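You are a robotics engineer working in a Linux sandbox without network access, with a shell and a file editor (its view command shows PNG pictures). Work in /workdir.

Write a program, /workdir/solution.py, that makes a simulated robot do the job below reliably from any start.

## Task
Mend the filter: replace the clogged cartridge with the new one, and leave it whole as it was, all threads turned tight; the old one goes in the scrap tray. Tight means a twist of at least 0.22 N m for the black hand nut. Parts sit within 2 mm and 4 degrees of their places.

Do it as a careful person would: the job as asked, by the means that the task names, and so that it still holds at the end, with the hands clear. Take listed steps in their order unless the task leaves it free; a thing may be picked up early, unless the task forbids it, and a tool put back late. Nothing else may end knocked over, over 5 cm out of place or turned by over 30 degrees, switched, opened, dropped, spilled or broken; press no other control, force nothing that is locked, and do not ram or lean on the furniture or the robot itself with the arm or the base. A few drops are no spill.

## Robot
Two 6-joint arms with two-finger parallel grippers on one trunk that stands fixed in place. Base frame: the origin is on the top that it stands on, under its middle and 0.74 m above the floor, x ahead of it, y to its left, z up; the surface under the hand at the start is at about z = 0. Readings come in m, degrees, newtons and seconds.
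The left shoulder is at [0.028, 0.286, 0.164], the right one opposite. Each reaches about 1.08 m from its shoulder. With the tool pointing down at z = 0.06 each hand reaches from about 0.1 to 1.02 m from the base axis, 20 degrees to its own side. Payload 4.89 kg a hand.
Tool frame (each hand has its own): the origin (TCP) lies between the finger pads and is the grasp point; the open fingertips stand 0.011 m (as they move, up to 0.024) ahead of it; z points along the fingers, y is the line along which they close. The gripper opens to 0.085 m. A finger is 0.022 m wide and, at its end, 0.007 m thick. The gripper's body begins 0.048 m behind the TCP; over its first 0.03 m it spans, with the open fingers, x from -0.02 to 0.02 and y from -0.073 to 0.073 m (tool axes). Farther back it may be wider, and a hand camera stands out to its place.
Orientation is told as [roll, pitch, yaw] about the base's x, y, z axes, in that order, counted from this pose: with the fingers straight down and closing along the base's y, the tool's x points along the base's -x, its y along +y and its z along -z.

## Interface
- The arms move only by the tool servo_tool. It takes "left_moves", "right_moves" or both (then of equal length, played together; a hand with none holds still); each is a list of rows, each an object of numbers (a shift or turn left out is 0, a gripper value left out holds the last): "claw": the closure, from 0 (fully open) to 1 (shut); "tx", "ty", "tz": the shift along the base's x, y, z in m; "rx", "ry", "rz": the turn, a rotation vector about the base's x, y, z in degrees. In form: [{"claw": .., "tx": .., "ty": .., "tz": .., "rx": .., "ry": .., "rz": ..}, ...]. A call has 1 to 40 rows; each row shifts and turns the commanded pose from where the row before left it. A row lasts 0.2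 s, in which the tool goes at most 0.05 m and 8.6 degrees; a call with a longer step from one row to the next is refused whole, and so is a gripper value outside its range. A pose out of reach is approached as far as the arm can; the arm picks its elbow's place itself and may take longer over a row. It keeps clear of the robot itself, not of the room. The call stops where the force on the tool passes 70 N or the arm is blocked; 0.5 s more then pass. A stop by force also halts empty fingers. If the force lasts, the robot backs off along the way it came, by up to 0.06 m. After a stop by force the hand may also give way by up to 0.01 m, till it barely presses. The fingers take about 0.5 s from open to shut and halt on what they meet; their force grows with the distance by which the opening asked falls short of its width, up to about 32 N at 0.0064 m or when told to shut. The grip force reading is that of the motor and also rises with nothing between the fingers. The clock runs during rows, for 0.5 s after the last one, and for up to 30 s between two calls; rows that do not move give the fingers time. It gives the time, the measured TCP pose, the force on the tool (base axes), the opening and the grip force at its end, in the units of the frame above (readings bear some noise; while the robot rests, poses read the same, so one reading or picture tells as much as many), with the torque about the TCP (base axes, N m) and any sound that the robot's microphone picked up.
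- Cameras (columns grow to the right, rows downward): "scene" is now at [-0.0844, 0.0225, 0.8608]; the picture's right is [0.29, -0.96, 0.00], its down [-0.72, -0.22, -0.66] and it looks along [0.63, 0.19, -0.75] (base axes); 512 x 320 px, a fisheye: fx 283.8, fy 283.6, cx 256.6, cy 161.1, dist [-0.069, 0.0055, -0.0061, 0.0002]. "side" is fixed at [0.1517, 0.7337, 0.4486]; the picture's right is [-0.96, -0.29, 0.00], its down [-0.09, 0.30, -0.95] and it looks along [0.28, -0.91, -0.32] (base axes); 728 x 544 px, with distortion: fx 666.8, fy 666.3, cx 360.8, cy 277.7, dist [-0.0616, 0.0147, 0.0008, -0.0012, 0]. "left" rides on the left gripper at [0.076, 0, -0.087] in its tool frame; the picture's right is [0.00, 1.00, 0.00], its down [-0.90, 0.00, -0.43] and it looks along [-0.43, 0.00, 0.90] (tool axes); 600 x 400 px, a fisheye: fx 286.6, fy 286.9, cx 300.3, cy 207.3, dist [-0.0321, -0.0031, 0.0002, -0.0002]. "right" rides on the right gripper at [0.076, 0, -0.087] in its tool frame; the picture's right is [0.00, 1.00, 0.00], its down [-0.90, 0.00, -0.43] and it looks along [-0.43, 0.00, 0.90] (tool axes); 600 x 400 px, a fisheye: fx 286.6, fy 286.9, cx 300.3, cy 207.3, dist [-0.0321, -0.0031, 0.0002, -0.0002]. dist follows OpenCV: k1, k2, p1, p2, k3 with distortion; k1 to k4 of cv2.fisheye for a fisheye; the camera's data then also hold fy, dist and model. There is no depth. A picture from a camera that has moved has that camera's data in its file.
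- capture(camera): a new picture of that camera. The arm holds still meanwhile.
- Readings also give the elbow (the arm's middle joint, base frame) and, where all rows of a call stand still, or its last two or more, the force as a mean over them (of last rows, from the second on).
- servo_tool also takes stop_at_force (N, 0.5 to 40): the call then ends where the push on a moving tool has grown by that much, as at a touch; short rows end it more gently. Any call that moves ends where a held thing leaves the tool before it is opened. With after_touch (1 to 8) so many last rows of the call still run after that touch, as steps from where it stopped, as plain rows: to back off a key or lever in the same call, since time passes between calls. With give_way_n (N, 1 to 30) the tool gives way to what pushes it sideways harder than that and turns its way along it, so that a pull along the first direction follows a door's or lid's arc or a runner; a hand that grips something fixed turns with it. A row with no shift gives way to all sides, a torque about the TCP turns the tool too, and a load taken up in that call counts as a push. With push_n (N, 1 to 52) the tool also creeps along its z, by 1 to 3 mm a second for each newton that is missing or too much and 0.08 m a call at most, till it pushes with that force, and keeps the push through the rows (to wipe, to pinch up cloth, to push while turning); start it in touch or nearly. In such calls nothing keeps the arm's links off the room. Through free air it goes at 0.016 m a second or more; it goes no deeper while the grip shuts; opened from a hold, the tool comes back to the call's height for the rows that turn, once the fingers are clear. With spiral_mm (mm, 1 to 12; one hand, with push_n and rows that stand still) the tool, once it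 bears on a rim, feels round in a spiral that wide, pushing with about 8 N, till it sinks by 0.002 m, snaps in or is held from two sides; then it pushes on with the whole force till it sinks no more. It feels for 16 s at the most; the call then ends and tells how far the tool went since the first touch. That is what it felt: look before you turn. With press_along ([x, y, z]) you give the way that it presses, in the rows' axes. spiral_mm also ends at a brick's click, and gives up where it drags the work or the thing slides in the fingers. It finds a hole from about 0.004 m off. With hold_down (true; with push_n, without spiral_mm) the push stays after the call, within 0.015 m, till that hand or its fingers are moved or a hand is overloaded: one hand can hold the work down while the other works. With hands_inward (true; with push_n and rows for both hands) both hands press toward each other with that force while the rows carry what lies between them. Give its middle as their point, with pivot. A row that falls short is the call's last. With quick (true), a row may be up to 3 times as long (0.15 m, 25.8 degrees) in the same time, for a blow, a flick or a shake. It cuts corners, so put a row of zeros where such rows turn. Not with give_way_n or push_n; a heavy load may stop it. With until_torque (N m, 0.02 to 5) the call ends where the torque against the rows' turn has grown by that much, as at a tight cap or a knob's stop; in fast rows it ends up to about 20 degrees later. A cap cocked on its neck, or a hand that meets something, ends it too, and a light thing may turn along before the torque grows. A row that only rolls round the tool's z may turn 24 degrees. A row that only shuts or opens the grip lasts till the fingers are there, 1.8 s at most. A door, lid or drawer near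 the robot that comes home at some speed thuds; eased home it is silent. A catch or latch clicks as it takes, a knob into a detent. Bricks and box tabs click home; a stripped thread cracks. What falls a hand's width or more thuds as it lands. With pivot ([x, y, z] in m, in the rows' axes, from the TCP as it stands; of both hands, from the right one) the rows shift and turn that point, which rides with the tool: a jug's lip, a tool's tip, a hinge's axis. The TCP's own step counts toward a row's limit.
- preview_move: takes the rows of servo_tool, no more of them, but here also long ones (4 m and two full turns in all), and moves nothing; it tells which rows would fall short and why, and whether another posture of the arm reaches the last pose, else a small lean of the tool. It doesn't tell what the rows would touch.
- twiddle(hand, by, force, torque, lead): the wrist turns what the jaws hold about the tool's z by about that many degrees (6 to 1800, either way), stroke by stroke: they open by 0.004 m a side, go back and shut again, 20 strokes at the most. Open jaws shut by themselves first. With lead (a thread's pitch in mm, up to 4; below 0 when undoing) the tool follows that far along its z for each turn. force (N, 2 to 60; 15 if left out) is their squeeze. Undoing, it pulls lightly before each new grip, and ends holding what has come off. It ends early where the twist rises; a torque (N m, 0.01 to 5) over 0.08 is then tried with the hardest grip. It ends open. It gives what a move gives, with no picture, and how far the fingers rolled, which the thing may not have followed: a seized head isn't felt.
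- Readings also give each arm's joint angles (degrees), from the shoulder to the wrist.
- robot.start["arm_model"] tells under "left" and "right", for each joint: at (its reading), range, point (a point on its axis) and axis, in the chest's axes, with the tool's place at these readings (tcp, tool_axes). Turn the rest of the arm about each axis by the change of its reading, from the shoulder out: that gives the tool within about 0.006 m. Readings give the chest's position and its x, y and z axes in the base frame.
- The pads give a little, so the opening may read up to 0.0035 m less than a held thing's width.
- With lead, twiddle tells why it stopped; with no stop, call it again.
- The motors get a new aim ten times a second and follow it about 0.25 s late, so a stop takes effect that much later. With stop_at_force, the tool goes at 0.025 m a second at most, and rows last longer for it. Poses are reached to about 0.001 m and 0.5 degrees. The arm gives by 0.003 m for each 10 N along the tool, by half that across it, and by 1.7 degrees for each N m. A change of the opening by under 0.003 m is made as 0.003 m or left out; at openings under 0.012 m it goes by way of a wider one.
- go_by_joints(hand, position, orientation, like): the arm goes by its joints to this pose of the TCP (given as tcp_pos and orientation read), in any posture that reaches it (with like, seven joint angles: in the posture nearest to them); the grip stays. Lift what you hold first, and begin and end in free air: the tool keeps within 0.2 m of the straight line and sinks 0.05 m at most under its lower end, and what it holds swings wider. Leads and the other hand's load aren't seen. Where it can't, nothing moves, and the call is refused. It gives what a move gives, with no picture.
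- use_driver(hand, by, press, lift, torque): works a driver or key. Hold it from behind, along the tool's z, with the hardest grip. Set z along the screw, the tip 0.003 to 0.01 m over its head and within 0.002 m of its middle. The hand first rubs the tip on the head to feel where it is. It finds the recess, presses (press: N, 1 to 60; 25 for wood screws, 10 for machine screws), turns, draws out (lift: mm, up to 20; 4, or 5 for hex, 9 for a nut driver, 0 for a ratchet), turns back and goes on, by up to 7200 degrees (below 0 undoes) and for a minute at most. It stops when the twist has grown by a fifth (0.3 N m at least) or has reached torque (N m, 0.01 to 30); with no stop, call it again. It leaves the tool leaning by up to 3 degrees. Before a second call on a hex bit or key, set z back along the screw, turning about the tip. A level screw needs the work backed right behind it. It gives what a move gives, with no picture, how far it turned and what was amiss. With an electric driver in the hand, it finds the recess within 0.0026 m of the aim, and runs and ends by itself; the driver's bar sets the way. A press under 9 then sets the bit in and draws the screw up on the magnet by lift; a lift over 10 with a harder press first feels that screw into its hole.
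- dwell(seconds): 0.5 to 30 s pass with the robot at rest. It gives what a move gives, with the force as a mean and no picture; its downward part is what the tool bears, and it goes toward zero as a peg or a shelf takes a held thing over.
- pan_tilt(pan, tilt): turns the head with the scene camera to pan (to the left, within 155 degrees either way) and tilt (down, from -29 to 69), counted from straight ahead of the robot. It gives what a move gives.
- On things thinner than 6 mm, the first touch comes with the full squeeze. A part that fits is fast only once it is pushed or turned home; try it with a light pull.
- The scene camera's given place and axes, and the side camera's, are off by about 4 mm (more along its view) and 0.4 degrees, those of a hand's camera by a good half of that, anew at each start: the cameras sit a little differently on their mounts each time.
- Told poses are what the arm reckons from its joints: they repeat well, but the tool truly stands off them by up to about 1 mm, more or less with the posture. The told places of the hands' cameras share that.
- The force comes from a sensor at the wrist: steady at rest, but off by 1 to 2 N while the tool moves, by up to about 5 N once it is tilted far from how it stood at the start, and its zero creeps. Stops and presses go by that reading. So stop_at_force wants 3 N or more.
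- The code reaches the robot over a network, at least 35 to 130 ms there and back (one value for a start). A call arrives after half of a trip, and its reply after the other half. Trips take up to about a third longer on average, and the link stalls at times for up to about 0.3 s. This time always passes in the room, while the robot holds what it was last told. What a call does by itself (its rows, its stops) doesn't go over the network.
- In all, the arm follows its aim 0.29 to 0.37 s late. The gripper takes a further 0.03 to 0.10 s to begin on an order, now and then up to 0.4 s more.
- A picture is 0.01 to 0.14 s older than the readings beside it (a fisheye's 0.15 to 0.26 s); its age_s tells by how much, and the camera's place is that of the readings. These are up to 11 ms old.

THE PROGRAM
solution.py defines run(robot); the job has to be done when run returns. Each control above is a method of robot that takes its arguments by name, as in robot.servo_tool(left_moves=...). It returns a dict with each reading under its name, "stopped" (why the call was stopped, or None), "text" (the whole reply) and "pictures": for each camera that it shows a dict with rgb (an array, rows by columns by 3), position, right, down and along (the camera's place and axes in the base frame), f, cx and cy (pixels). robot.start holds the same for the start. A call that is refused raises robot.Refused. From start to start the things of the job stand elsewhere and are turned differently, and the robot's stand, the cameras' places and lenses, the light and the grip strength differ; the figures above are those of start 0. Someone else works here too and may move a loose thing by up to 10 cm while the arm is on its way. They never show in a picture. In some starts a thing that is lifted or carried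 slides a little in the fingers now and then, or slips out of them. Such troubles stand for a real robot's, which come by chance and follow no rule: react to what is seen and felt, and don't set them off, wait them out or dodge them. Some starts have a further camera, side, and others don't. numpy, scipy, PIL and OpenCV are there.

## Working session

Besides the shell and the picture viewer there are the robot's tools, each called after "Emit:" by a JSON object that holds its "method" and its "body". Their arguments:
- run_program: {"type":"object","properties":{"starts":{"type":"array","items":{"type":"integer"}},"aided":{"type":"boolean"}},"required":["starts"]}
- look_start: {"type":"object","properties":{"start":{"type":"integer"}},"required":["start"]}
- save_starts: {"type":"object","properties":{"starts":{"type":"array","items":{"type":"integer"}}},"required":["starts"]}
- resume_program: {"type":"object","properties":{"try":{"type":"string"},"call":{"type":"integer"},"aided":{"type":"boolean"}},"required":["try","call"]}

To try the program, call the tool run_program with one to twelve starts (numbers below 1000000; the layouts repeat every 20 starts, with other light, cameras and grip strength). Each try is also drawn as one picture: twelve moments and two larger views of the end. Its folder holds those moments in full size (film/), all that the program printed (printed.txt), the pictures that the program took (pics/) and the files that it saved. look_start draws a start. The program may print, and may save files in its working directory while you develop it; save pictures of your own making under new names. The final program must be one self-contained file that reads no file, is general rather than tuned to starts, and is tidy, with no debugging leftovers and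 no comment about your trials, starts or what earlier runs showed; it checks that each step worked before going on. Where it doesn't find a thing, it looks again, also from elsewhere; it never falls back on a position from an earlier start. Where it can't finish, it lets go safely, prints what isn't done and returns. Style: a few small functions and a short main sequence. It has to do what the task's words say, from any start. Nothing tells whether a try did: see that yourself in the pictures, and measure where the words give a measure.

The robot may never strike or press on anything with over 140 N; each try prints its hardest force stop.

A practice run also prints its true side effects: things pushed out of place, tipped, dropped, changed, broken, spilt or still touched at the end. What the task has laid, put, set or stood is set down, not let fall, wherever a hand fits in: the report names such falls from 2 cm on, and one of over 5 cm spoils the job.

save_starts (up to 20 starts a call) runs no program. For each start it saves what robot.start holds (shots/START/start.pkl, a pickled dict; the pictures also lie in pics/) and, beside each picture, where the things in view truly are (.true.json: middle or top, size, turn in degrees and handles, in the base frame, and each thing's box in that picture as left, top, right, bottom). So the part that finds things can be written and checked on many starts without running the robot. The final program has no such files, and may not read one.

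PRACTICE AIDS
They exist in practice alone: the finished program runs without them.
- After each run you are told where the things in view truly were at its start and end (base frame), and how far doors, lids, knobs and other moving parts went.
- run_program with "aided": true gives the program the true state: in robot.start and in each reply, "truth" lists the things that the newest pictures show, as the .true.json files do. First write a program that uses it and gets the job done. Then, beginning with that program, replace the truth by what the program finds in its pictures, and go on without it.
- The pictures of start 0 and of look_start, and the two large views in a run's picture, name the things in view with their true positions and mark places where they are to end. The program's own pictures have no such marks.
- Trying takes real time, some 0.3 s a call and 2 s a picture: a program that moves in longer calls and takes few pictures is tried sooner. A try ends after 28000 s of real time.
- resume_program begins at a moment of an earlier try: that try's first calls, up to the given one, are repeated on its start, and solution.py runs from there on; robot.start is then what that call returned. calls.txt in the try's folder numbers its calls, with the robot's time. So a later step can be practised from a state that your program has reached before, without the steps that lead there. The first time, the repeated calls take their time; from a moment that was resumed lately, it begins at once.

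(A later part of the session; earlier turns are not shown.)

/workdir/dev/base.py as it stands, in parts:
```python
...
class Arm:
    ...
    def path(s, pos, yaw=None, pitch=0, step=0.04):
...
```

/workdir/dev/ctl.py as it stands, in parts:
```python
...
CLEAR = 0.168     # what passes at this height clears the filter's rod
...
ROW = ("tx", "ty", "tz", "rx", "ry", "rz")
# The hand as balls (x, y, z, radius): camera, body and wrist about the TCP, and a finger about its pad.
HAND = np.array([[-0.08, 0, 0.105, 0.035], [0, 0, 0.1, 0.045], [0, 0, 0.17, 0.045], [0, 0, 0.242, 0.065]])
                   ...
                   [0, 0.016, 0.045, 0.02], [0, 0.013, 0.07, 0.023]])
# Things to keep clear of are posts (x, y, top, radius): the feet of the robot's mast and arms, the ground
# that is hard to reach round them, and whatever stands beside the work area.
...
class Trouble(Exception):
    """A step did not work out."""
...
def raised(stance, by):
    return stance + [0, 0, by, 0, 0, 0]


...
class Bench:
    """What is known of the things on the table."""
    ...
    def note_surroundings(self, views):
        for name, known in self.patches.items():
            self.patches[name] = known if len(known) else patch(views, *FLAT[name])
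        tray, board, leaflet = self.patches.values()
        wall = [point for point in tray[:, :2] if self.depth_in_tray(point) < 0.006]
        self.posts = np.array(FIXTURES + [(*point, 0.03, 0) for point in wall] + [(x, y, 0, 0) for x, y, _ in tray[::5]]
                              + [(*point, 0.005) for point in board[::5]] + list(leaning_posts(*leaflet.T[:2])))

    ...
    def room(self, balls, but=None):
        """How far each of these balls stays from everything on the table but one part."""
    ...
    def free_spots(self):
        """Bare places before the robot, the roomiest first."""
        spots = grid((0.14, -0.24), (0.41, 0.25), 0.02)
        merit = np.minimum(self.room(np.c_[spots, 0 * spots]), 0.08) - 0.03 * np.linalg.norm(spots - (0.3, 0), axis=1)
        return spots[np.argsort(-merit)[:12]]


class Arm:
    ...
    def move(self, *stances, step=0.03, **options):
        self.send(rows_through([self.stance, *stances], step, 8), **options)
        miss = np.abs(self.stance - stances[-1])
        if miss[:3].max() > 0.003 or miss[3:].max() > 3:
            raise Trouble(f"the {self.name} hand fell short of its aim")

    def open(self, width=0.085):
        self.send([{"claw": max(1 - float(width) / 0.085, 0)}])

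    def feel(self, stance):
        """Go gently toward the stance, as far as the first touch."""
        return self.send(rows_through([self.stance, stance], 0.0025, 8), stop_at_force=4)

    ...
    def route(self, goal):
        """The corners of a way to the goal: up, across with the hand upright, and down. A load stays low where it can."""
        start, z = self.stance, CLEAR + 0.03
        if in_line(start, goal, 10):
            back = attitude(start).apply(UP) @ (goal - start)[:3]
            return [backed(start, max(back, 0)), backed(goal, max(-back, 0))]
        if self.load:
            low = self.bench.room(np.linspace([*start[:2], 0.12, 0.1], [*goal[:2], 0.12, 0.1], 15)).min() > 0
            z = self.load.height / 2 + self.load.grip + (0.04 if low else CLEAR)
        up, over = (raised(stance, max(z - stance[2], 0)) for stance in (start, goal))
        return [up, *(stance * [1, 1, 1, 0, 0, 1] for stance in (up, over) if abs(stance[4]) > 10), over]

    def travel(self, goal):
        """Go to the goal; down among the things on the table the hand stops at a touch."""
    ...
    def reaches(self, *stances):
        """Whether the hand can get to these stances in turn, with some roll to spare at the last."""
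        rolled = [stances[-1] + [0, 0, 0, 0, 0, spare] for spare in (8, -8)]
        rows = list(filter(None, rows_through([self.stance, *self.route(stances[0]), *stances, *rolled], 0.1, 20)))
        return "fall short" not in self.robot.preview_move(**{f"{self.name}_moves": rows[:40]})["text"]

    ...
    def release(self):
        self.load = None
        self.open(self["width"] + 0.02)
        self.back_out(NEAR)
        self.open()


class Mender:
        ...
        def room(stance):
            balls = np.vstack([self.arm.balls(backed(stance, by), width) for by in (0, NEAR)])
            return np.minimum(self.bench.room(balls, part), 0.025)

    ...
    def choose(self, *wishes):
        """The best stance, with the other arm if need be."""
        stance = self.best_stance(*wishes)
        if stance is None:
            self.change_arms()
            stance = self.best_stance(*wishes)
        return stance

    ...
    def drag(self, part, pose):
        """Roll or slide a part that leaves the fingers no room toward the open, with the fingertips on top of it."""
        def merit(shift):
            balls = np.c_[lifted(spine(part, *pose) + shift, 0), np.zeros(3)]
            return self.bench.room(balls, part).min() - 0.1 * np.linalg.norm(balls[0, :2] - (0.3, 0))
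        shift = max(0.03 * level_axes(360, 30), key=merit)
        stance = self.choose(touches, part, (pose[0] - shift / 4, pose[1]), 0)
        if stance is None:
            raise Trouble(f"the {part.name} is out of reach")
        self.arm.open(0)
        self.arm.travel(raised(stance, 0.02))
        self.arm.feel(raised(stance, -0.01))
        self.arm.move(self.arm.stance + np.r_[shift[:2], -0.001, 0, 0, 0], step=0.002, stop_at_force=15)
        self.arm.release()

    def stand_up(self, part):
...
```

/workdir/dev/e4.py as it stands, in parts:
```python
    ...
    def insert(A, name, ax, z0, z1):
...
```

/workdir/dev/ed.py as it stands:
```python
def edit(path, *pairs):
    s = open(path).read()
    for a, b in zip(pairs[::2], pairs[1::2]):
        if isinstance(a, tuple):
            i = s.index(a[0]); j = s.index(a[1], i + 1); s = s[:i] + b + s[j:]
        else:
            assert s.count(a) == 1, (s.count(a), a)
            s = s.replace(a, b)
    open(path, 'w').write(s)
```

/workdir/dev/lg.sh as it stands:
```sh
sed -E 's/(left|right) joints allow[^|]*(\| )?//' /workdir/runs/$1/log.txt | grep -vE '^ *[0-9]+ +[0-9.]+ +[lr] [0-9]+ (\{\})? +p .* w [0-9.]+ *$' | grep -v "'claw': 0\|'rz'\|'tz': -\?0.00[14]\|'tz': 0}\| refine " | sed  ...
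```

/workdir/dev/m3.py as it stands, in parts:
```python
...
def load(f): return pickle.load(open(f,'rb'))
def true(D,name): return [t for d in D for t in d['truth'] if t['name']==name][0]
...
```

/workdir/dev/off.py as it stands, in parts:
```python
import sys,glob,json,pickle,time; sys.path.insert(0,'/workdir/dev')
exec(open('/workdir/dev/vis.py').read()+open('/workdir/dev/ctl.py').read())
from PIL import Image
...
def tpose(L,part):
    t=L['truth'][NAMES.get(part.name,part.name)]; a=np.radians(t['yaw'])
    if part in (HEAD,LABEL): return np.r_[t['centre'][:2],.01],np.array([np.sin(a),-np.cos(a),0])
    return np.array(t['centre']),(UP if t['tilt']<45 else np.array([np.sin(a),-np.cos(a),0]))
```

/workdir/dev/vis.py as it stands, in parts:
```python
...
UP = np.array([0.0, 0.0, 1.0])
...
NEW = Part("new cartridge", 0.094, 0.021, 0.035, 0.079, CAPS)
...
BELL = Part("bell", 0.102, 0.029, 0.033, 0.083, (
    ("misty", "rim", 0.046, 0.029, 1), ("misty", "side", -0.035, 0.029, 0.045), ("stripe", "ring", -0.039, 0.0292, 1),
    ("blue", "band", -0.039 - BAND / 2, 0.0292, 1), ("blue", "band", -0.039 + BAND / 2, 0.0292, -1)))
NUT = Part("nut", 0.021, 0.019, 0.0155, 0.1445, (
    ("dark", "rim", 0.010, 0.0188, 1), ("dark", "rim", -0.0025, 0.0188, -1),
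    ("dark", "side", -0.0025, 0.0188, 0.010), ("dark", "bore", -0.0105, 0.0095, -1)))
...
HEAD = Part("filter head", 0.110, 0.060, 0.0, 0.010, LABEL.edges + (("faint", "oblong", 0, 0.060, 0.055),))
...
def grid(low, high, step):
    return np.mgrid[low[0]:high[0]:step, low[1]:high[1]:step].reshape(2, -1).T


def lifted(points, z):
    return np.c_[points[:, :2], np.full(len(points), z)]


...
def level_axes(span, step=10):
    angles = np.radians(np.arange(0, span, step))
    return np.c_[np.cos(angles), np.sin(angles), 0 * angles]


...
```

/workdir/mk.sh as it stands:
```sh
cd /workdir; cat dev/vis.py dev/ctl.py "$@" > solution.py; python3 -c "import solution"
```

```bash
cd /workdir; for d in runs/026_*; do echo $d; cat $d/x.txt | cut -c1-170; done
```

```text
runs/026_start0
0 64 OK  bell [ 134 -219] L47 66s r:set[200 -80]U
1 94 OK  bell [ 92 -82] L-117 100s r:set[201 -81]L-179 r:set[200 -80]U
2 139 OK  bell [ 203 -154] U 7s
3 142 OK  clog [86  8] L126 50s l:set[200 -80]U
4 166 BAD bell [  43 -289] L-176 169s ! ! ! ! ! ! ! ! !
5 225 OK  nut [ 66 110] D 115s r:set[201 -79]L-59 r:set[200 -80]U
6 271 OK  bell [ 182 -163] L62 99s r:set[197 -77]L-29 r:set[200 -80]U
7 316 OK  bell [ 79 -13] U 6s
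8 319 OK  clog [  46 -163] L-118 56s l:set[200 -80]U
9 343 OK  nut [ 377 -332] D 110s r:set[202 -81]L-60 r:set[200 -80]U
10 387 BAD clog [ 174 -337] L102 177s ! ! ! ! ! ! ! ! !
11 486 OK  bell [ 90 149] L-1 62s l:set[200 -80]U
12 516 OK  bell [ 164 -202] L-112 95s l:set[202 -76]L-30 l:set[200 -79]U
13 563 OK  clog [426  76] U 3s
14 566 OK  clog [ 148 -156] L-167 54s l:set[200 -79]U
15 590 OK  nut [173  81] D 100s l:set[204 -81]L-59 l:set[200 -80]U
16 631 OK  bell [157 -85] D 96s l:set[198 -81]L-60 l:set[200 -80]U
17 673 OK  nut [122 -16] L-135 94s l:set[196 -76]L-30 l:set[199 -80]U
runs/026_start1
0 61 OK  bell [169 -46] L-73 54s l:set[ 200 -100]U
1 83 OK  clog [70 82] L-117 96s l:set[ 201 -102]L-119 l:set[ 200 -100]U
2 128 OK  bell [ 103 -256] L73 51s r:set[ 200 -101]U
3 150 OK  nut [ 241 -131] D 146s r:set[ 187 -102]L-59 r:set[204 -96]L-30 r:set[ 200 -100]U
4 216 OK  bell [ 232 -119] D 103s r:set[ 200 -100]L-60 r:set[ 200 -100]U
5 260 OK  bell [156   8] L144 86s r:set[ 200 -102]L60 r:set[ 200 -100]U
6 303 OK  clog [  55 -246] L160 46s r:set[ 200 -100]U
7 325 OK  bell [154 -28] L-69 90s r:set[202 -94]L-30 r:set[ 199 -100]U
8 371 BAD nut [ 54 152] L19 78s ! ! ! ! ! ! ! ! !
9 515 BAD bell [110 100] L98 47s ! ! ! ! ! ! ! ! !
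10 626 BAD bell [71 80] L-67 45s ! ! ! ! ! ! ! ! !
11 697 BAD bell [ 135 -230] L165 44s ! ! ! ! ! ! ! ! !
12 758 BAD bell [54 91] U 50s ! ! ! ! ! ! ! ! !
13 929 BAD bell [ 190 -227] L-125 44s ! ! ! ! ! ! ! ! !
14 980 BAD bell [ 289 -249] L-102 46s ! ! ! ! ! ! ! ! !
15 1071 BAD bell [  71 -207] L-116 44s ! ! ! ! ! ! ! ! !
16 1122 BAD nut [ 163 -273] L-4 45s ! ! ! ! ! ! ! ! !
17 1203 BAD bell [181  40] L19 48s ! ! ! ! ! ! ! ! !
runs/026_start11
0 67 OK  bell [  96 -119] L-174 84s l:set[195 142]L-179 l:set[200 140]U
1 110 OK  clog [ 134 -275] L-96 57s r:set[200 140]U
2 138 OK  clog [ 109 -224] U 3s
3 141 OK  bell [212 -12] L97 42s r:set[200 139]U
4 164 OK  bell [ 158 -113] L164 95s r:set[203 141]L29 r:set[200 140]U
5 216 OK  bell [ 356 -192] U 9s
6 220 OK  bell [114 259] L-50 55s l:set[201 141]U
7 247 OK  clog [87 42] U 2s
8 250 OK  bell [113 -94] U 2s
9 253 OK  nut [122  40] D 108s l:set[218 -22]L-60 l:set[200 140]U
10 327 OK  bell [90 32] L141 100s l:set[201 141]L30 l:set[200 139]U
11 370 OK  clog [206 -19] L-100 50s r:set[200 140]U
12 392 OK  nut [142 305] L-75 57s l:set[200 140]U
13 420 OK  bell [ 53 104] L-64 109s r:set[203 142]L-60 r:set[200 140]U
14 466 OK  bell [171 230] L142 130s l:drag[186 204] r:set[205 137]L29 r:set[200 139]U
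15 533 OK  nut [ 139 -145] L36 52s r:set[200 139]U
16 555 OK  bell [76 96] L-80 105s r:set[202 141]L-60 r:set[200 140]U
17 601 BAD bell [  45 -170] L-109 172s ! ! ! ! ! ! ! ! !
runs/026_start2
0 61 OK  clog [141 218] L-23 57s l:set[400 -21]U
1 84 OK  bell [392 306] L-125 66s l:set[399 -20]U
2 108 OK  bell [  72 -183] L62 58s l:set[400 -20]U
3 132 OK  bell [  66 -248] L130 58s r:set[400 -20]U
4 159 OK  bell [115 179] L117 151s l:drag[115 149] l:set[397 -16]L-59 l:set[400 -20]U
5 266 BAD bell [ 114 -318] D 173s ! ! ! ! ! ! ! ! !
6 365 OK  bell [180 279] L-129 69s l:set[401 -21]U
7 397 OK  bell [151 112] U 6s
8 401 OK  nut [229  44] L-54 98s l:set[394 -16]L-119 l:set[400 -19]U
9 456 OK  clog [  51 -144] L-167 61s r:set[400 -20]U
10 488 BAD bell [ 150 -285] L160 201s ! ! ! ! ! ! ! ! !
11 1088 OK  clog [  69 -145] L-57 124s r:set[400 -24]L-120 r:set[400 -21]U
12 1143 OK  nut [343 301] D 167s r:set[395 -40]L59 r:set[400 -17]L-120 r:set[400 -20]U
13 1222 OK  bell [ 83 215] U 11s
14 1247 OK  bell [ 366 -130] D 116s l:set[404 -64]L60 l:set[400 -20]U
15 1305 OK  clog [68 68] L4 57s r:set[400 -20]U
16 1327 OK  bell [  98 -166] L-138 131s l:drag[ 113 -140] l:set[400 -21]L-120 l:set[400 -20]U
17 1432 OK  bell [ 99 191] L-140 176s l:drag[114 165] l:drag[140 150] l:set[400 -24]L-120 l:set[400 -20]U
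runs/026_start25
0 64 OK  clog [88 53] L59 86s l:set[ 318 -242]L-120 l:set[ 321 -239]U
1 106 OK  bell [ 168 -105] L103 55s l:set[ 320 -240]U
2 132 OK  bell [ 377 -219] U 1s
3 136 OK  nut [ 42 136] D 115s l:set[ 317 -241]L59 l:set[ 320 -240]U
4 199 OK  bell [193   6] L-66 48s l:set[ 320 -240]U
5 221 OK  bell [167 -72] L-37 48s l:set[ 320 -240]U
6 243 OK  bell [ 174 -246] L-167 127s r:drag[ 189 -220] l:set[ 320 -241]L150 l:set[ 320 -240]U
7 317 OK  clog [  98 -227] L102 59s r:set[ 320 -240]U
8 346 OK  bell [  70 -213] L20 53s r:set[ 320 -240]U
9 368 OK  clog [205  27] L86 56s r:set[ 320 -240]U
10 393 OK  bell [140  60] L117 91s l:set[ 324 -245]L60 l:set[ 320 -240]U
11 439 OK  clog [215 248] L109 102s r:set[ 320 -240]L-59 r:set[ 320 -240]U
12 484 BAD clog [ 76 192] L-86 195s ! ! ! ! ! ! ! ! !
13 903 OK  bell [ 398 -282] L-62 89s l:set[ 322 -240]L30 l:set[ 320 -240]U
14 955 OK  bell [  94 -192] L108 172s r:drag[ 120 -177] r:drag[ 135 -151] r:set[ 323 -240]L90 r:set[ 320 -240]U
15 1103 OK  clog [101  44] L-36 54s r:set[ 320 -240]U
16 1125 OK  bell [121  70] L163 99s r:set[ 323 -240]L119 r:set[ 320 -240]U
17 1167 OK  nut [437  93] D 144s l:set[ 321 -241]D l:set[ 181 -124]L-59 l:set[ 320 -241]U
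runs/026_start28
0 67 OK  bell [149 152] U 5s
1 70 OK  nut [325 132] D 99s l:set[264 -34]L59 l:set[259 -40]U
2 116 OK  nut [130 -67] D 103s l:set[261 -42]L60 l:set[260 -40]U
3 163 OK  bell [ 68 177] L-98 134s r:drag[ 94 162] r:set[261 -41]L-149 r:set[259 -41]U
4 248 OK  nut [425 146] D 102s l:set[261 -40]L59 l:set[260 -40]U
5 294 OK  bell [151  19] L24 52s l:set[260 -40]U
6 317 OK  bell [  57 -191] L51 51s r:set[260 -40]U
7 339 OK  nut [183 189] U 5s
8 342 BAD clog [ 140 -324] D 167s ! ! ! ! ! ! ! ! !
9 561 BAD clog [  59 -209] L99 218s ! ! ! ! ! ! ! ! !
10 1000 OK  bell [194  35] L118 94s r:set[265 -40]L90 r:set[260 -40]U
11 1042 OK  bell [275 -29] L37 85s l:set[258 -35]L-30 l:set[260 -40]U
12 1084 OK  bell [ 186 -117] L-59 89s r:set[262 -44]L-59 r:set[260 -40]U
13 1126 BAD clog [ 67 300] U 141s ! ! ! ! ! ! ! ! !
14 1185 OK  nut [111 -91] D 99s r:set[259 -46]L-29 r:set[260 -39]U
15 1230 OK  bell [  42 -187] L100 182s r:drag[  68 -172] l:drag[  94 -157] r:set[256 -37]L119 r:set[260 -41]U
16 1362 OK  bell [ 166 -119] L101 57s l:set[260 -40]U
17 1386 OK  clog [  48 -224] U 6s
runs/026_start3
0 61 OK  clog [127 151] L86 55s l:set[ 159 -140]U
1 84 OK  bell [127 -69] L109 97s r:set[ 159 -145]L30 r:set[ 160 -140]U
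2 128 BAD bell [  93 -262] L-142 219s ! ! ! ! ! ! ! ! !
3 577 OK  nut [ 77 -86] U 6s
4 580 OK  nut [179 150] D 112s r:set[ 183 -104]L0 r:set[ 160 -140]U
5 635 OK  clog [110 -76] U 6s
6 639 OK  nut [135 287] D 114s l:set[182 -97]L-60 l:set[ 160 -140]U
7 703 OK  clog [ 333 -311] D 113s l:set[ 159 -137]L-89 l:set[ 160 -141]U
8 754 OK  bell [173 -47] U 2s
9 758 OK  bell [249 -75] U 4s
10 761 OK  nut [ 151 -210] D 109s r:set[ 156 -139]L-179 r:set[ 160 -140]U
11 806 OK  bell [  88 -229] L-90 234s r:drag[ 103 -203] r:drag[ 118 -177] ! r:drag[ 133 -151] r:set[ 160 -138]L179 r:set[ 160 -140]U
12 991 OK  bell [  76 -169] L-23 99s r:drag[ 106 -169] r:set[ 159 -140]U
13 1073 OK  clog [69 64] L142 85s l:drag[95 49] l:set[ 160 -140]U
14 1114 OK  bell [139  49] L-96 101s l:set[ 166 -139]L0 l:set[ 160 -139]U
15 1176 OK  clog [  82 -171] L-155 54s l:set[ 161 -140]U
16 1207 BAD bell [ 200 -346] D 127s ! ! ! ! ! ! ! ! !
17 1968 OK  clog [ 60 143] L77 111s l:set[ 159 -133]L0 l:set[ 159 -140]U
runs/026_start6
0 67 BAD bell [  51 -296] L12 171s ! ! ! ! ! ! ! ! !
1 126 OK  bell [ 38 131] U 6s
2 130 OK  bell [  59 -202] L-118 165s r:drag[  85 -187] r:drag[  85 -157] r:set[200 -81]L-30 r:set[200 -80]U
3 243 OK  clog [ 176 -161] L114 53s r:set[200 -80]U
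4 267 OK  nut [ 455 -105] L137 214s l:drag[440 -79] ! ! l:drag[425 -53] l:set[196 -77]L90 l:set[200 -81]U
5 358 OK  nut [434 125] L177 101s l:set[200 -81]L89 l:set[200 -80]U
6 411 OK  clog [ 120 -262] L-62 63s r:set[200 -81]U
7 440 OK  bell [  68 -188] L-173 85s r:drag[  68 -158] r:set[200 -80]U
8 521 OK  bell [ 266 -269] D 106s r:set[202 -80]L-59 r:set[200 -80]U
9 563 OK  bell [122 212] L-80 55s r:set[200 -80]U
10 591 OK  bell [ 128 -142] L14 56s l:set[200 -80]U
11 614 OK  bell [141 -84] L98 57s l:set[200 -80]U
12 638 OK  nut [  40 -133] U 54s l:set[200 -80]U
13 677 OK  nut [ 116 -157] D 101s l:set[196 -79]L-59 l:set[200 -79]U
14 725 BAD nut [ 103 -234] L-71 192s ! ! ! ! ! ! ! ! !
15 1144 OK  clog [286 -59] L-179 46s r:set[200 -80]U
16 1166 OK  bell [183  34] L99 83s r:set[208 -77]L90 r:set[201 -80]U
17 1209 OK  clog [ 79 268] L-105 58s l:set[200 -80]U
runs/026_start7
0 64 OK  nut [340 345] L0 85s l:set[242   5]L-30 l:set[240   1]U
1 109 OK  bell [ 124 -235] L112 48s r:set[240   0]U
2 133 OK  nut [80 96] D 143s l:set[235  -1]L-30 ! ! ! l:set[240   0]U
3 198 OK  bell [150  43] L175 82s l:set[238   2]L-150 l:set[240   0]U
4 240 OK  bell [ 447 -128] U 3s
5 244 OK  bell [161 179] L-134 116s l:drag[176 153] l:set[241   5]L-90 l:set[240   0]U
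6 307 OK  bell [ 169 -144] D 91s l:set[239  -2]L-30 l:set[240   0]U
7 351 OK  bell [ 206 -129] L-15 52s l:set[241   1]U
8 373 OK  bell [179  98] L173 50s l:set[239   0]U
9 395 OK  bell [189 111] U 5s
10 398 OK  clog [ 178 -328] L22 48s l:set[240   0]U
11 420 OK  nut [ 211 -138] D 95s l:set[242  -4]L60 l:set[241   0]U
12 463 OK  bell [193 -17] L-162 81s l:set[243   1]L-149 l:set[240   1]U
13 506 OK  clog [  39 -175] L-17 61s r:set[240   0]U
14 541 OK  clog [ 232 -119] L-40 48s l:set[240   0]U
15 563 BAD nut [136 243] L29 157s ! ! ! ! ! ! ! ! !
16 1022 OK  bell [100 189] U 13s
17 1047 BAD clog [ 171 -202] L131 187s ! ! ! ! ! ! ! ! !
runs/026_start9
0 61 OK  bell [ 339 -187] D 116s l:set[379 -64]L60 l:set[380 -60]U
1 106 OK  bell [ 119 -195] U 11s
2 133 OK  bell [ 192 -220] L-109 133s r:drag[ 207 -194] r:set[384 -64]L90 r:set[380 -59]U
3 197 OK  clog [75 60] L111 83s l:drag[105  60] l:set[380 -60]U
4 234 OK  nut [ 169 -179] U 3s
5 240 OK  bell [ 306 -196] L119 93s r:set[374 -65]L89 r:set[379 -60]U
6 287 OK  clog [ 53 204] L-145 61s l:set[379 -61]U
7 319 OK  bell [  70 -156] L81 99s l:set[378 -56]L60 l:set[379 -60]U
8 366 OK  bell [104  45] L167 93s l:set[382 -57]L-60 l:set[380 -60]U
9 410 OK  nut [102  97] L14 62s r:set[380 -61]U
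10 433 OK  bell [ 176 -137] L-113 97s r:set[388 -60]L-60 r:set[380 -60]U
11 479 OK  nut [ 258 -191] D 117s r:set[379 -50]L-89 r:set[379 -60]U
12 523 OK  clog [ 250 -327] L-114 56s r:set[380 -59]U
13 546 OK  nut [107 -73] D 105s l:set[380 -59]L-90 l:set[380 -60]U
14 589 OK  clog [ 321 -237] L7 100s r:set[380 -56]L59 r:set[380 -59]U
15 637 BAD clog [ 463 -323] L99 203s ! ! ! ! ! ! ! ! !
16 2078 BAD nut [ 110 -207] L175 240s ! ! ! ! ! ! ! ! !
17 2587 OK  clog [115 162] L111 96s l:set[380 -63]L-90 l:set[380 -60]U
```

```bash
cd /workdir && f() { awk -v a=$2 -v b=$3 '$1>=a && $1<=b' runs/026_start$1/log.txt | sed -E 's/(left|right) joints allow[^|]*(\| )?//; s/ +/ /g; s/ T \[[^]]*\]//' | grep -v "'claw'" | awk '/preview:/{n++; if(n<=2)print; next} {if(n>2)print "   ... " n " previews"; n=0; print}' | cut -c1-230; echo; }; f 1 368 400;  f 7 158 186
```

```text
 371 791.5 #### episode 8 nut [ 53.9 152.1 19.0] [0.9 0.3 0.0]
 371 791.5 > stand_up nut
 371 791.5 > locate nut
 373 794.9 preview: (row 8: the arm would meet the other arm; short by 0.011 m and 12.0 de
 374 794.9 preview: (row 3: the arm would meet the other arm; short by 0.095 m and 8.0 deg
   ... 8 previews
 380 794.9 > change_arms
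 382 801.8 preview: (row 11: the arm would meet the robot's body; short by 0.015 m and 0.0
 383 801.8 preview: (row 11: the arm would meet the robot's body; short by 0.01 m and 0.0 
 383 801.8 > drag nut
 383 801.8 > change_arms
 385 803.8 preview: (row 9: the arm would meet the other arm; short by 0.035 m and 0.0 deg
 386 803.8 preview: (row 9: the arm would meet the other arm; short by 0.029 m and 1.0 deg
   ... 4 previews
 392 817.6 r 24 {'stop_at_force': 6} p [ 45.8 151.7 81.8] [-0.2, 0.1, 119.9] F [-0.1, -0.3, 1.2] w 0.0 
 393 819.4 r 5 {'stop_at_force': 4} p [ 46.6 151.7 61.2] [-0.2, 0.1, 119.9] F [0.2, -0.2, 1.3] w 0.0 
 394 823.3 r 16 {'stop_at_force': 15} p [ 60.9 152.2 60.2] [-0.2, 0.1, 119.9] F [-0.6, 0.1, 0.7] w 0.0 
 394 823.3 !! Trouble('the right hand fell short of its aim') [ 60.9 152.2 60.2 -0.2 0.1 119.9] 
 394 823.3 > recover
 396 825.4 r 4 p [ 60.9 152.2 60.2] [-0.2, 0.1, 119.9] F [-0.5, 0.1, 0.7] w 0.02 right hand out of reach, approached as far as the arm can: row 1 (row 1: the arm would meet the other arm; short by 0.011 m and 0.0 degrees)
 397 826.7 > stand_up nut
 397 826.7 > locate nut
 398 827.6 r 16 p [ 60.9 152.2 60.2] [-0.2, 0.1, 119.9] F [-0.7, 0.1, 0.8] w 0.0853 right hand out of reach, approached as far as the arm can: row 1 (row 1: the arm would meet the other arm; short by 0.028 m and 0.0 degrees)
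 399 827.6 preview: (row 1: the arm would meet the other arm; short by 0.069 m and 0.0 deg
 400 827.6 preview: (row 1: the arm would meet the other arm; short by 0.069 m and 0.0 deg

 160 307.1 > stand_up nut
 160 307.1 > locate nut
 162 311.6 > take_up nut
 165 321.7 l 28 {'stop_at_force': 6} p [282.8 -28.4 94.7] [0.0, 55.1, -30.1] F [-1.3, -3.2, -2.2] w 0.0544 stopped in row 23 (left hand): the force on the tool changed by as much as was asked
 165 321.7 !! Trouble('the left hand fell short of its aim') [282.8 -28.4 94.7 0.0 55.1 -30.1] 
 165 321.7 > recover
 168 325.6 > stand_up nut
 168 325.6 > locate nut
 170 330.0 > take_up nut
 173 340.4 l 28 {'stop_at_force': 6} p [282.7 -28.5 94.3] [0.0, 55.1, -30.0] F [-0.8, -2.8, -2.5] w 0.0544 stopped in row 23 (left hand): the force on the tool changed by as much as was asked
 173 340.4 !! Trouble('the left hand fell short of its aim') [282.7 -28.5 94.3 0.0 55.1 -30.0] 
 173 340.4 > recover
 176 344.3 > stand_up nut
 176 344.3 > locate nut
 178 348.7 > take_up nut
 181 360.0 l 28 {'stop_at_force': 6} p [281.8 -28.1 61.0] [0.0, 55.1, -30.3] F [-1.1, -2.9, -2.2] w 0.0544 
 183 364.4 l 10 {'stop_at_force': 6} p [250.9 -9.6 34.3] [0.3, 55.0, -29.7] F [-0.8, -3.4, -2.4] w 0.0544 
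 186 368.2 > set_down nut
```

```bash
cd /workdir && f() { awk -v a=$2 -v b=$3 '$1>=a && $1<=b' runs/026_start$1/log.txt | sed -E 's/(left|right) joints allow[^|]*(\| )?//; s/ +/ /g; s/ T \[[^]]*\]//' | grep -v "'claw'" | awk '/preview:/{n++; if(n<=2)print; next} {if(n>2)print "   ... " n " previews"; n=0; print}' | cut -c1-200; echo; }; f 11 601 750; f 3 1207 1330; f 9 637 800; f 7 1047 1100; f 6 267 310
```

```text
 601 1207.0 #### episode 17 bell [ 44.8 -169.7 29.0] [-0.3 -0.9 0.0]
 601 1207.0 > stand_up bell
 601 1207.0 > locate bell
 602 1210.7 > change_arms
 604 1217.0 preview: (row 10: the arm would meet the other arm; short by 0.057 m and 0.0 de
 605 1217.0 preview: (row 10: the arm would meet the other arm; short by 0.06 m and 0.0 deg
   ... 4 previews
 608 1217.0 > take_up bell
 611 1230.8 l 24 {'stop_at_force': 6} p [ 54.3 -142.1 80.0] [0.2, 0.0, -109.1] F [0.0, -0.1, -0.4] w 0.0741 
 613 1235.2 l 10 {'stop_at_force': 6} p [ 54.4 -141.0 33.4] [0.2, 0.0, -109.1] F [0.0, 0.0, -0.5] w 0.0741 
 616 1239.0 > set_down bell
 617 1239.0 preview: (row 2: the arm would meet the other arm; short by 0.009 m and 0.0 deg
 618 1239.0 preview: (row 2: the arm would meet the other arm; short by 0.009 m and 0.0 deg
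   ... 126 previews
 742 1239.0 !! Trouble('there is no place for the bell') [ 54.5 -141.0 144.1 0.2 0.0 -109.1] 
 742 1239.0 > recover
 743 1254.5 l 5 {} p [ 54.5 -141.1 143.8] [0.2, 0.0, -109.1] F [-0.5, -0.1, -1.2] w 0.058 
 743 1254.5 > set_down bell
 744 1254.5 preview: (row 2: the arm would meet the other arm; short by 0.009 m and 0.0 deg
 745 1254.5 preview: (row 2: the arm would meet the other arm; short by 0.009 m and 0.0 deg

1207 1576.0 #### episode 16 bell [ 199.9 -345.7 51.0] [-0.0 -0.0 -1.0]
1207 1576.0 > stand_up bell
1207 1576.0 > locate bell
1209 1580.0 > take_up bell
1212 1591.5 l 18 {'stop_at_force': 6} p [ 246.5 -345.8 109.5] [0.4, 55.0, 0.4] F [-0.1, -0.6, -1.0] w 0.0741 
1214 1595.9 l 9 {'stop_at_force': 6} p [ 210.6 -346.0 84.7] [-0.4, 55.1, -0.6] F [0.3, -0.7, -1.1] w 0.0741 
1216 1597.1 preview: (row 5: the arm would meet the other arm; short by 0.0 m and 3.0 degre
1217 1599.6 > set_down bell
1218 1599.6 preview: (row 2: joint 3 at its end (1 is at the shoulder); short by 0.01 m and
1219 1599.6 preview: (row 2: joint 3 at its end (1 is at the shoulder); short by 0.01 m and
   ... 74 previews
1291 1599.6 !! Trouble('there is no place for the bell') [ 246.9 -345.3 140.4 0.1 54.7 -0.2] 
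1291 1599.6 > recover
1292 1611.4 l 5 {} p [ 247.0 -345.3 140.3] [0.0, 54.7, -0.2] F [-0.1, -0.8, -1.5] w 0.058 
1292 1611.4 > set_down bell
1293 1611.4 preview: (row 2: joint 3 at its end (1 is at the shoulder); short by 0.01 m and
1294 1611.4 preview: (row 2: joint 3 at its end (1 is at the shoulder); short by 0.01 m and

 637 1393.4 #### episode 15 clogged cartridge [ 463.4 -323.1 21.0] [-0.2 1.0 0.0]
 637 1393.4 > stand_up clogged cartridge
 637 1393.4 > locate clogged cartridge
 639 1398.8 > take_up clogged cartridge
 642 1408.6 l 24 {'stop_at_force': 6} p [ 463.0 -323.2 79.9] [0.0, 0.3, -81.0] F [1.4, 0.6, 0.8] w 0.058 
 644 1413.2 l 10 {'stop_at_force': 6} p [ 462.5 -323.9 33.7] [0.0, 0.3, -80.9] F [1.9, 0.5, -0.1] w 0.058 
 647 1417.3 > set_down clogged cartridge
 648 1417.3 preview: (row 2: the arm would meet the other arm; short by 0.048 m and 0.0 deg
 649 1417.3 preview: (row 2: the arm would meet the other arm; short by 0.048 m and 0.0 deg
   ... 142 previews
 789 1417.3 !! Trouble('there is no place for the clogged cartridge') [ 462.6 -324.4 144.1 0.0 0.3 -80.9] 
 789 1417.3 > recover
 790 1437.2 l 5 {} p [ 462.7 -324.4 144.0] [0.0, 0.3, -80.9] F [2.0, 0.7, -1.3] w 0.042 
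 790 1437.2 > set_down clogged cartridge
 791 1437.2 preview: (row 2: the arm would meet the other arm; short by 0.05 m and 0.0 degr
 792 1437.2 preview: (row 2: the arm would meet the other arm; short by 0.05 m and 0.0 degr

1047 1324.5 #### episode 17 clogged cartridge [ 170.8 -201.9 21.0] [-0.7 0.8 0.0]
1047 1324.5 > stand_up clogged cartridge
1047 1324.5 > locate clogged cartridge
1049 1330.4 preview: (row 6: the arm would meet the other arm; short by 0.011 m and 12.0 de
1050 1330.4 preview: (row 6: the arm would meet the other arm; short by 0.012 m and 13.0 de
   ... 9 previews
1057 1330.4 > change_arms
1059 1336.7 preview: (row 8: the arm would meet the robot's body; short by 0.0 m and 13.0 d
1060 1336.7 preview: (row 14: the arm would meet the robot's body; short by 0.028 m and 0.0
   ... 3 previews
1061 1336.7 > drag clogged cartridge
1061 1336.7 > change_arms
1063 1338.8 preview: (row 9: the arm would meet the other arm; short by 0.004 m and 0.0 deg
1064 1338.8 preview: (row 9: the arm would meet the other arm; short by 0.037 m and 2.0 deg
   ... 36 previews
1098 1338.8 !! Trouble('the clogged cartridge is out of reach') [549.8 359.7 419.9 0.0 0.0 8.6] 
1098 1338.8 > recover

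 267 516.8 #### episode 4 nut [ 455.5 -104.7 19.0] [-0.7 0.7 0.0]
 267 516.8 > stand_up nut
 267 516.8 > locate nut
 268 521.4 > change_arms
 269 525.3 > drag nut
 273 537.6 l 24 {'stop_at_force': 6} p [ 460.6 -110.6 80.9] [0.1, -0.1, 0.2] F [-0.2, 0.0, 0.5] w 0.0 
 274 539.1 l 4 {'stop_at_force': 4} p [ 459.6 -110.5 61.2] [0.1, -0.1, -0.3] F [-0.3, 0.1, 0.8] w 0.0 
 275 543.1 l 16 {'stop_at_force': 15} p [444.9 -84.9 60.0] [0.1, -0.2, -0.3] F [0.4, -0.3, 0.7] w 0.0 
 278 547.0 > locate nut
 280 550.9 > take_up nut
 283 562.2 l 24 {'stop_at_force': 6} p [440.1 -78.7 78.7] [0.0, 0.1, -42.9] F [0.1, -0.2, 1.4] w 0.0544 
 285 566.1 l 9 {'stop_at_force': 6} p [440.3 -79.2 50.1] [-0.1, 0.1, -42.9] F [0.3, 0.1, 2.1] w 0.0544 stopped in row 8 (left hand): the force on the tool changed by as much as was asked
 285 566.1 !! Trouble('the left hand fell short of its aim') [440.3 -79.2 50.1 -0.1 0.1 -42.9] 
 285 566.1 > recover
 288 569.9 > stand_up nut
 288 569.9 > locate nut
 290 574.8 preview: (row 6: joint 6 at its end (1 is at the shoulder); short by 0.04 m and
 291 574.8 preview: (row 6: joint 6 at its end (1 is at the shoulder); short by 0.04 m and
   ... 3 previews
 292 574.8 > change_arms
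 294 580.0 > take_up nut
 297 592.0 r 24 {'stop_at_force': 6} p [440.1 -78.7 79.4] [-0.1, 0.2, 137.1] F [0.3, -0.3, 0.1] w 0.0544 
 299 596.1 r 10 {'stop_at_force': 6} p [440.5 -78.3 49.1] [0.3, -0.2, 136.6] F [-0.1, 0.5, 1.2] w 0.0544 stopped in row 9 (right hand): the force on the tool changed by as much as was asked
 299 596.1 !! Trouble('the right hand fell short of its aim') [440.5 -78.3 49.1 0.3 -0.2 136.6] 
 299 596.1 > recover
 302 599.6 > stand_up nut
 302 599.6 > locate nut
 303 603.5 > change_arms
 304 607.5 > drag nut
 308 619.5 l 24 {'stop_at_force': 6} p [444.7 -86.0 81.6] [0.1, 0.0, 30.2] F [0.1, -0.1, 0.8] w 0.0 
 309 621.2 l 5 {'stop_at_force': 4} p [443.9 -84.9 61.4] [0.2, 0.0, 29.7] F [-0.2, 0.1, 1.3] w 0.0 
 310 625.2 l 16 {'stop_at_force': 15} p [429.9 -59.7 60.2] [0.1, 0.0, 29.7] F [0.2, -0.2, 1.2] w 0.0 
```

```bash
cd /workdir && python3 - <<'EOF'
import sys; sys.path.insert(0, 'dev')
from ed import edit
edit('dev/ctl.py',
('# The hand as balls', '# Things to keep clear of'), '''# The hand as balls (x, y, z, radius): camera, knuckles, body and wrist about the TCP, and a finger about its pad.
HAND = np.array([[-0.08, 0, 0.105, 0.035], [0, 0.046, 0.072, 0.025], [0, -0.046, 0.072, 0.025],
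                 [0, 0, 0.1, 0.045], [0, 0, 0.17, 0.045], [0, 0, 0.242, 0.065]])
FINGER = np.array([[0.006, 0.004, -0.016, 0.005], [-0.006, 0.004, -0.016, 0.005], [0, 0.009, 0.015, 0.011], [0, 0.016, 0.045, 0.02]])
''',
'''            z = self.load.height / 2 + self.load.grip + (0.04 if low else CLEAR)
''', '''            hang = np.abs(self.hold[1]) @ (self.load.radius, 0, self.load.height / 2) - self.hold[0][2]
            z = hang + (0.04 if low else CLEAR)
''',
'''        shift = max(0.03 * level_axes(360, 30), key=merit)
        stance = self.choose(touches, part, (pose[0] - shift / 4, pose[1]), 0)
        if stance is None:
            raise Trouble(f"the {part.name} is out of reach")
        self.arm.open(0)
        self.arm.travel(raised(stance, 0.02))
        self.arm.feel(raised(stance, -0.01))
        self.arm.move(self.arm.stance + np.r_[shift[:2], -0.001, 0, 0, 0], step=0.002, stop_at_force=15)
        self.arm.release()
''', '''        for shift in sorted(0.03 * level_axes(360, 30), key=merit, reverse=True)[:4]:
            stance = self.choose(touches, part, (pose[0] - shift / 4, pose[1]), 0)
            arm, stroke = self.arm, np.r_[shift[:2], -0.001, 0, 0, 0]
            if stance is not None and arm.reaches(stance + stroke):
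                arm.open(0)
                arm.travel(raised(stance, 0.02))
                arm.feel(raised(stance, -0.01))
                arm.move(arm.stance + stroke, step=0.002, stop_at_force=15)
                return arm.release()
        raise Trouble(f"the {part.name} is out of reach")
''')
EOF
cat > /tmp/b.py <<'EOF'
exec(open('/workdir/dev/off.py').read())
# parking spots per layout from true places
for s in range(20):
    T={}
    for f in glob.glob(f'/workdir/shots/{s}/pics/*.true.json'):
        J=json.load(open(f)); J=J if isinstance(J,list) else J.get('things',J)
        for t in J:
            if 'centre' in t: T[t['name']]=t
    b=Bench()
    def rect(t,a,c,z):
        P=grid((-a/2,-c/2),(a/2,c/2),0.004); y=np.radians(t['yaw']); R=np.array([[np.cos(y),-np.sin(y)],[np.sin(y),np.cos(y)]])
        return lifted(P@R.T+t['centre'][:2],z)
    b.patches['tray']=rect(T['scrap tray'],*T['scrap tray']['size'][:2],.025)
    b.patches['board']=rect(T['small green board'],*T['small green board']['size'][:2],.01)
    l=T['water filter leaflet']['centre']; b.patches['leaflet']=lifted(grid((l[0]-.1,l[1]-.2),(l[0],l[1]+.2),.004),0)
    b.note_surroundings([]); L=dict(truth=T)
    b.poses[HEAD]=tpose(L,HEAD); b.poses[NEW]=tpose(L,NEW)
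    out=[]
    for p in (NUT,BELL):
        sp=b.free_spots()[0]; out+=[sp*1000, b.room(np.r_[sp,0,0][None])*1000]; b.poses[p]=(np.r_[sp,p.height/2],UP)
    print(s,'head',b.poses[HEAD][0][:2]*1000,'new',b.poses[NEW][0]*1000,*out)
EOF
python3 /tmp/b.py
```

```text
0 head [340.0 -30.0] new [286.0 186.0  57.0] [200.0 -80.0] [67.0] [200.0  40.0] [64.0]
1 head [356.0 -36.0] new [271.0 211.0  57.0] [ 200.0 -100.0] [83.6] [220.0  40.0] [75.8]Traceback (most recent call last):
  File "/tmp/b.py", line 13, in <module>
    b.patches['tray']=rect(T['scrap tray'],*T['scrap tray']['size'][:2],.025)
                           ~^^^^^^^^^^^^^^
KeyError: 'scrap tray'
```

```bash
cd /workdir && sed -i "s/^    b=Bench()/    if not {'scrap tray','small green board','water filter leaflet','new cartridge','water filter head'} <= set(T): print(s,'skip'); continue\n    b=Bench()/" /tmp/b.py && python3 /tmp/b.py
```

```text
0 head [340.0 -30.0] new [286.0 186.0  57.0] [200.0 -80.0] [67.0] [200.0  40.0] [64.0]
1 head [356.0 -36.0] new [271.0 211.0  57.0] [ 200.0 -100.0] [83.6] [220.0  40.0] [75.8]
2 skip
3 head [264.0  37.0] new [320.0 246.0  57.0] [ 160.0 -140.0] [67.3] [160.0 140.0] [63.0]
4 skip
5 head [332.0  96.0] new [141.0 197.0  21.0] [ 320.0 -240.0] [85.6] [ 180.0 -120.0] [76.3]
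6 head [312.0  42.0] new [314.0 240.0  57.0] [200.0 -80.0] [75.4] [180.0 140.0] [74.6]
7 head [404.0   3.0] new [390.0 173.0  57.0] [240.0   0.0] [84.0] [ 200.0 -100.0] [83.6]
8 head [411.0  25.0] new [248.0  99.0  21.0] [260.0 -40.0] [84.4] [ 200.0 -120.0] [81.0]
9 head [244.0   7.0] new [329.0 186.0  57.0] [380.0 -60.0] [71.6] [380.0  60.0] [66.0]
10 head [395.0  56.0] new [205.0 255.0  20.0] [240.0   0.0] [84.8] [240.0 100.0] [81.0]
11 skip
12 head [350.0 -48.0] new [241.0 215.0  57.0] [220.0  60.0] [88.0] [ 200.0 -100.0] [78.8]
13 skip
14 skip
15 head [238.0  26.0] new [275.0 244.0  57.0] [400.0   0.0] [84.1] [400.0 100.0] [81.0]
16 skip
17 head [287.0  49.0] new [386.0 204.0  57.0] [200.0 -80.0] [75.4] [160.0 140.0] [67.3]
18 skip
19 head [239.0  51.0] new [397.0 263.0  57.0] [400.0   0.0] [88.9] [400.0 100.0] [81.0]
```

```bash
cd /workdir && sh mk.sh dev/hooks.py
```

```text
(no output)
```

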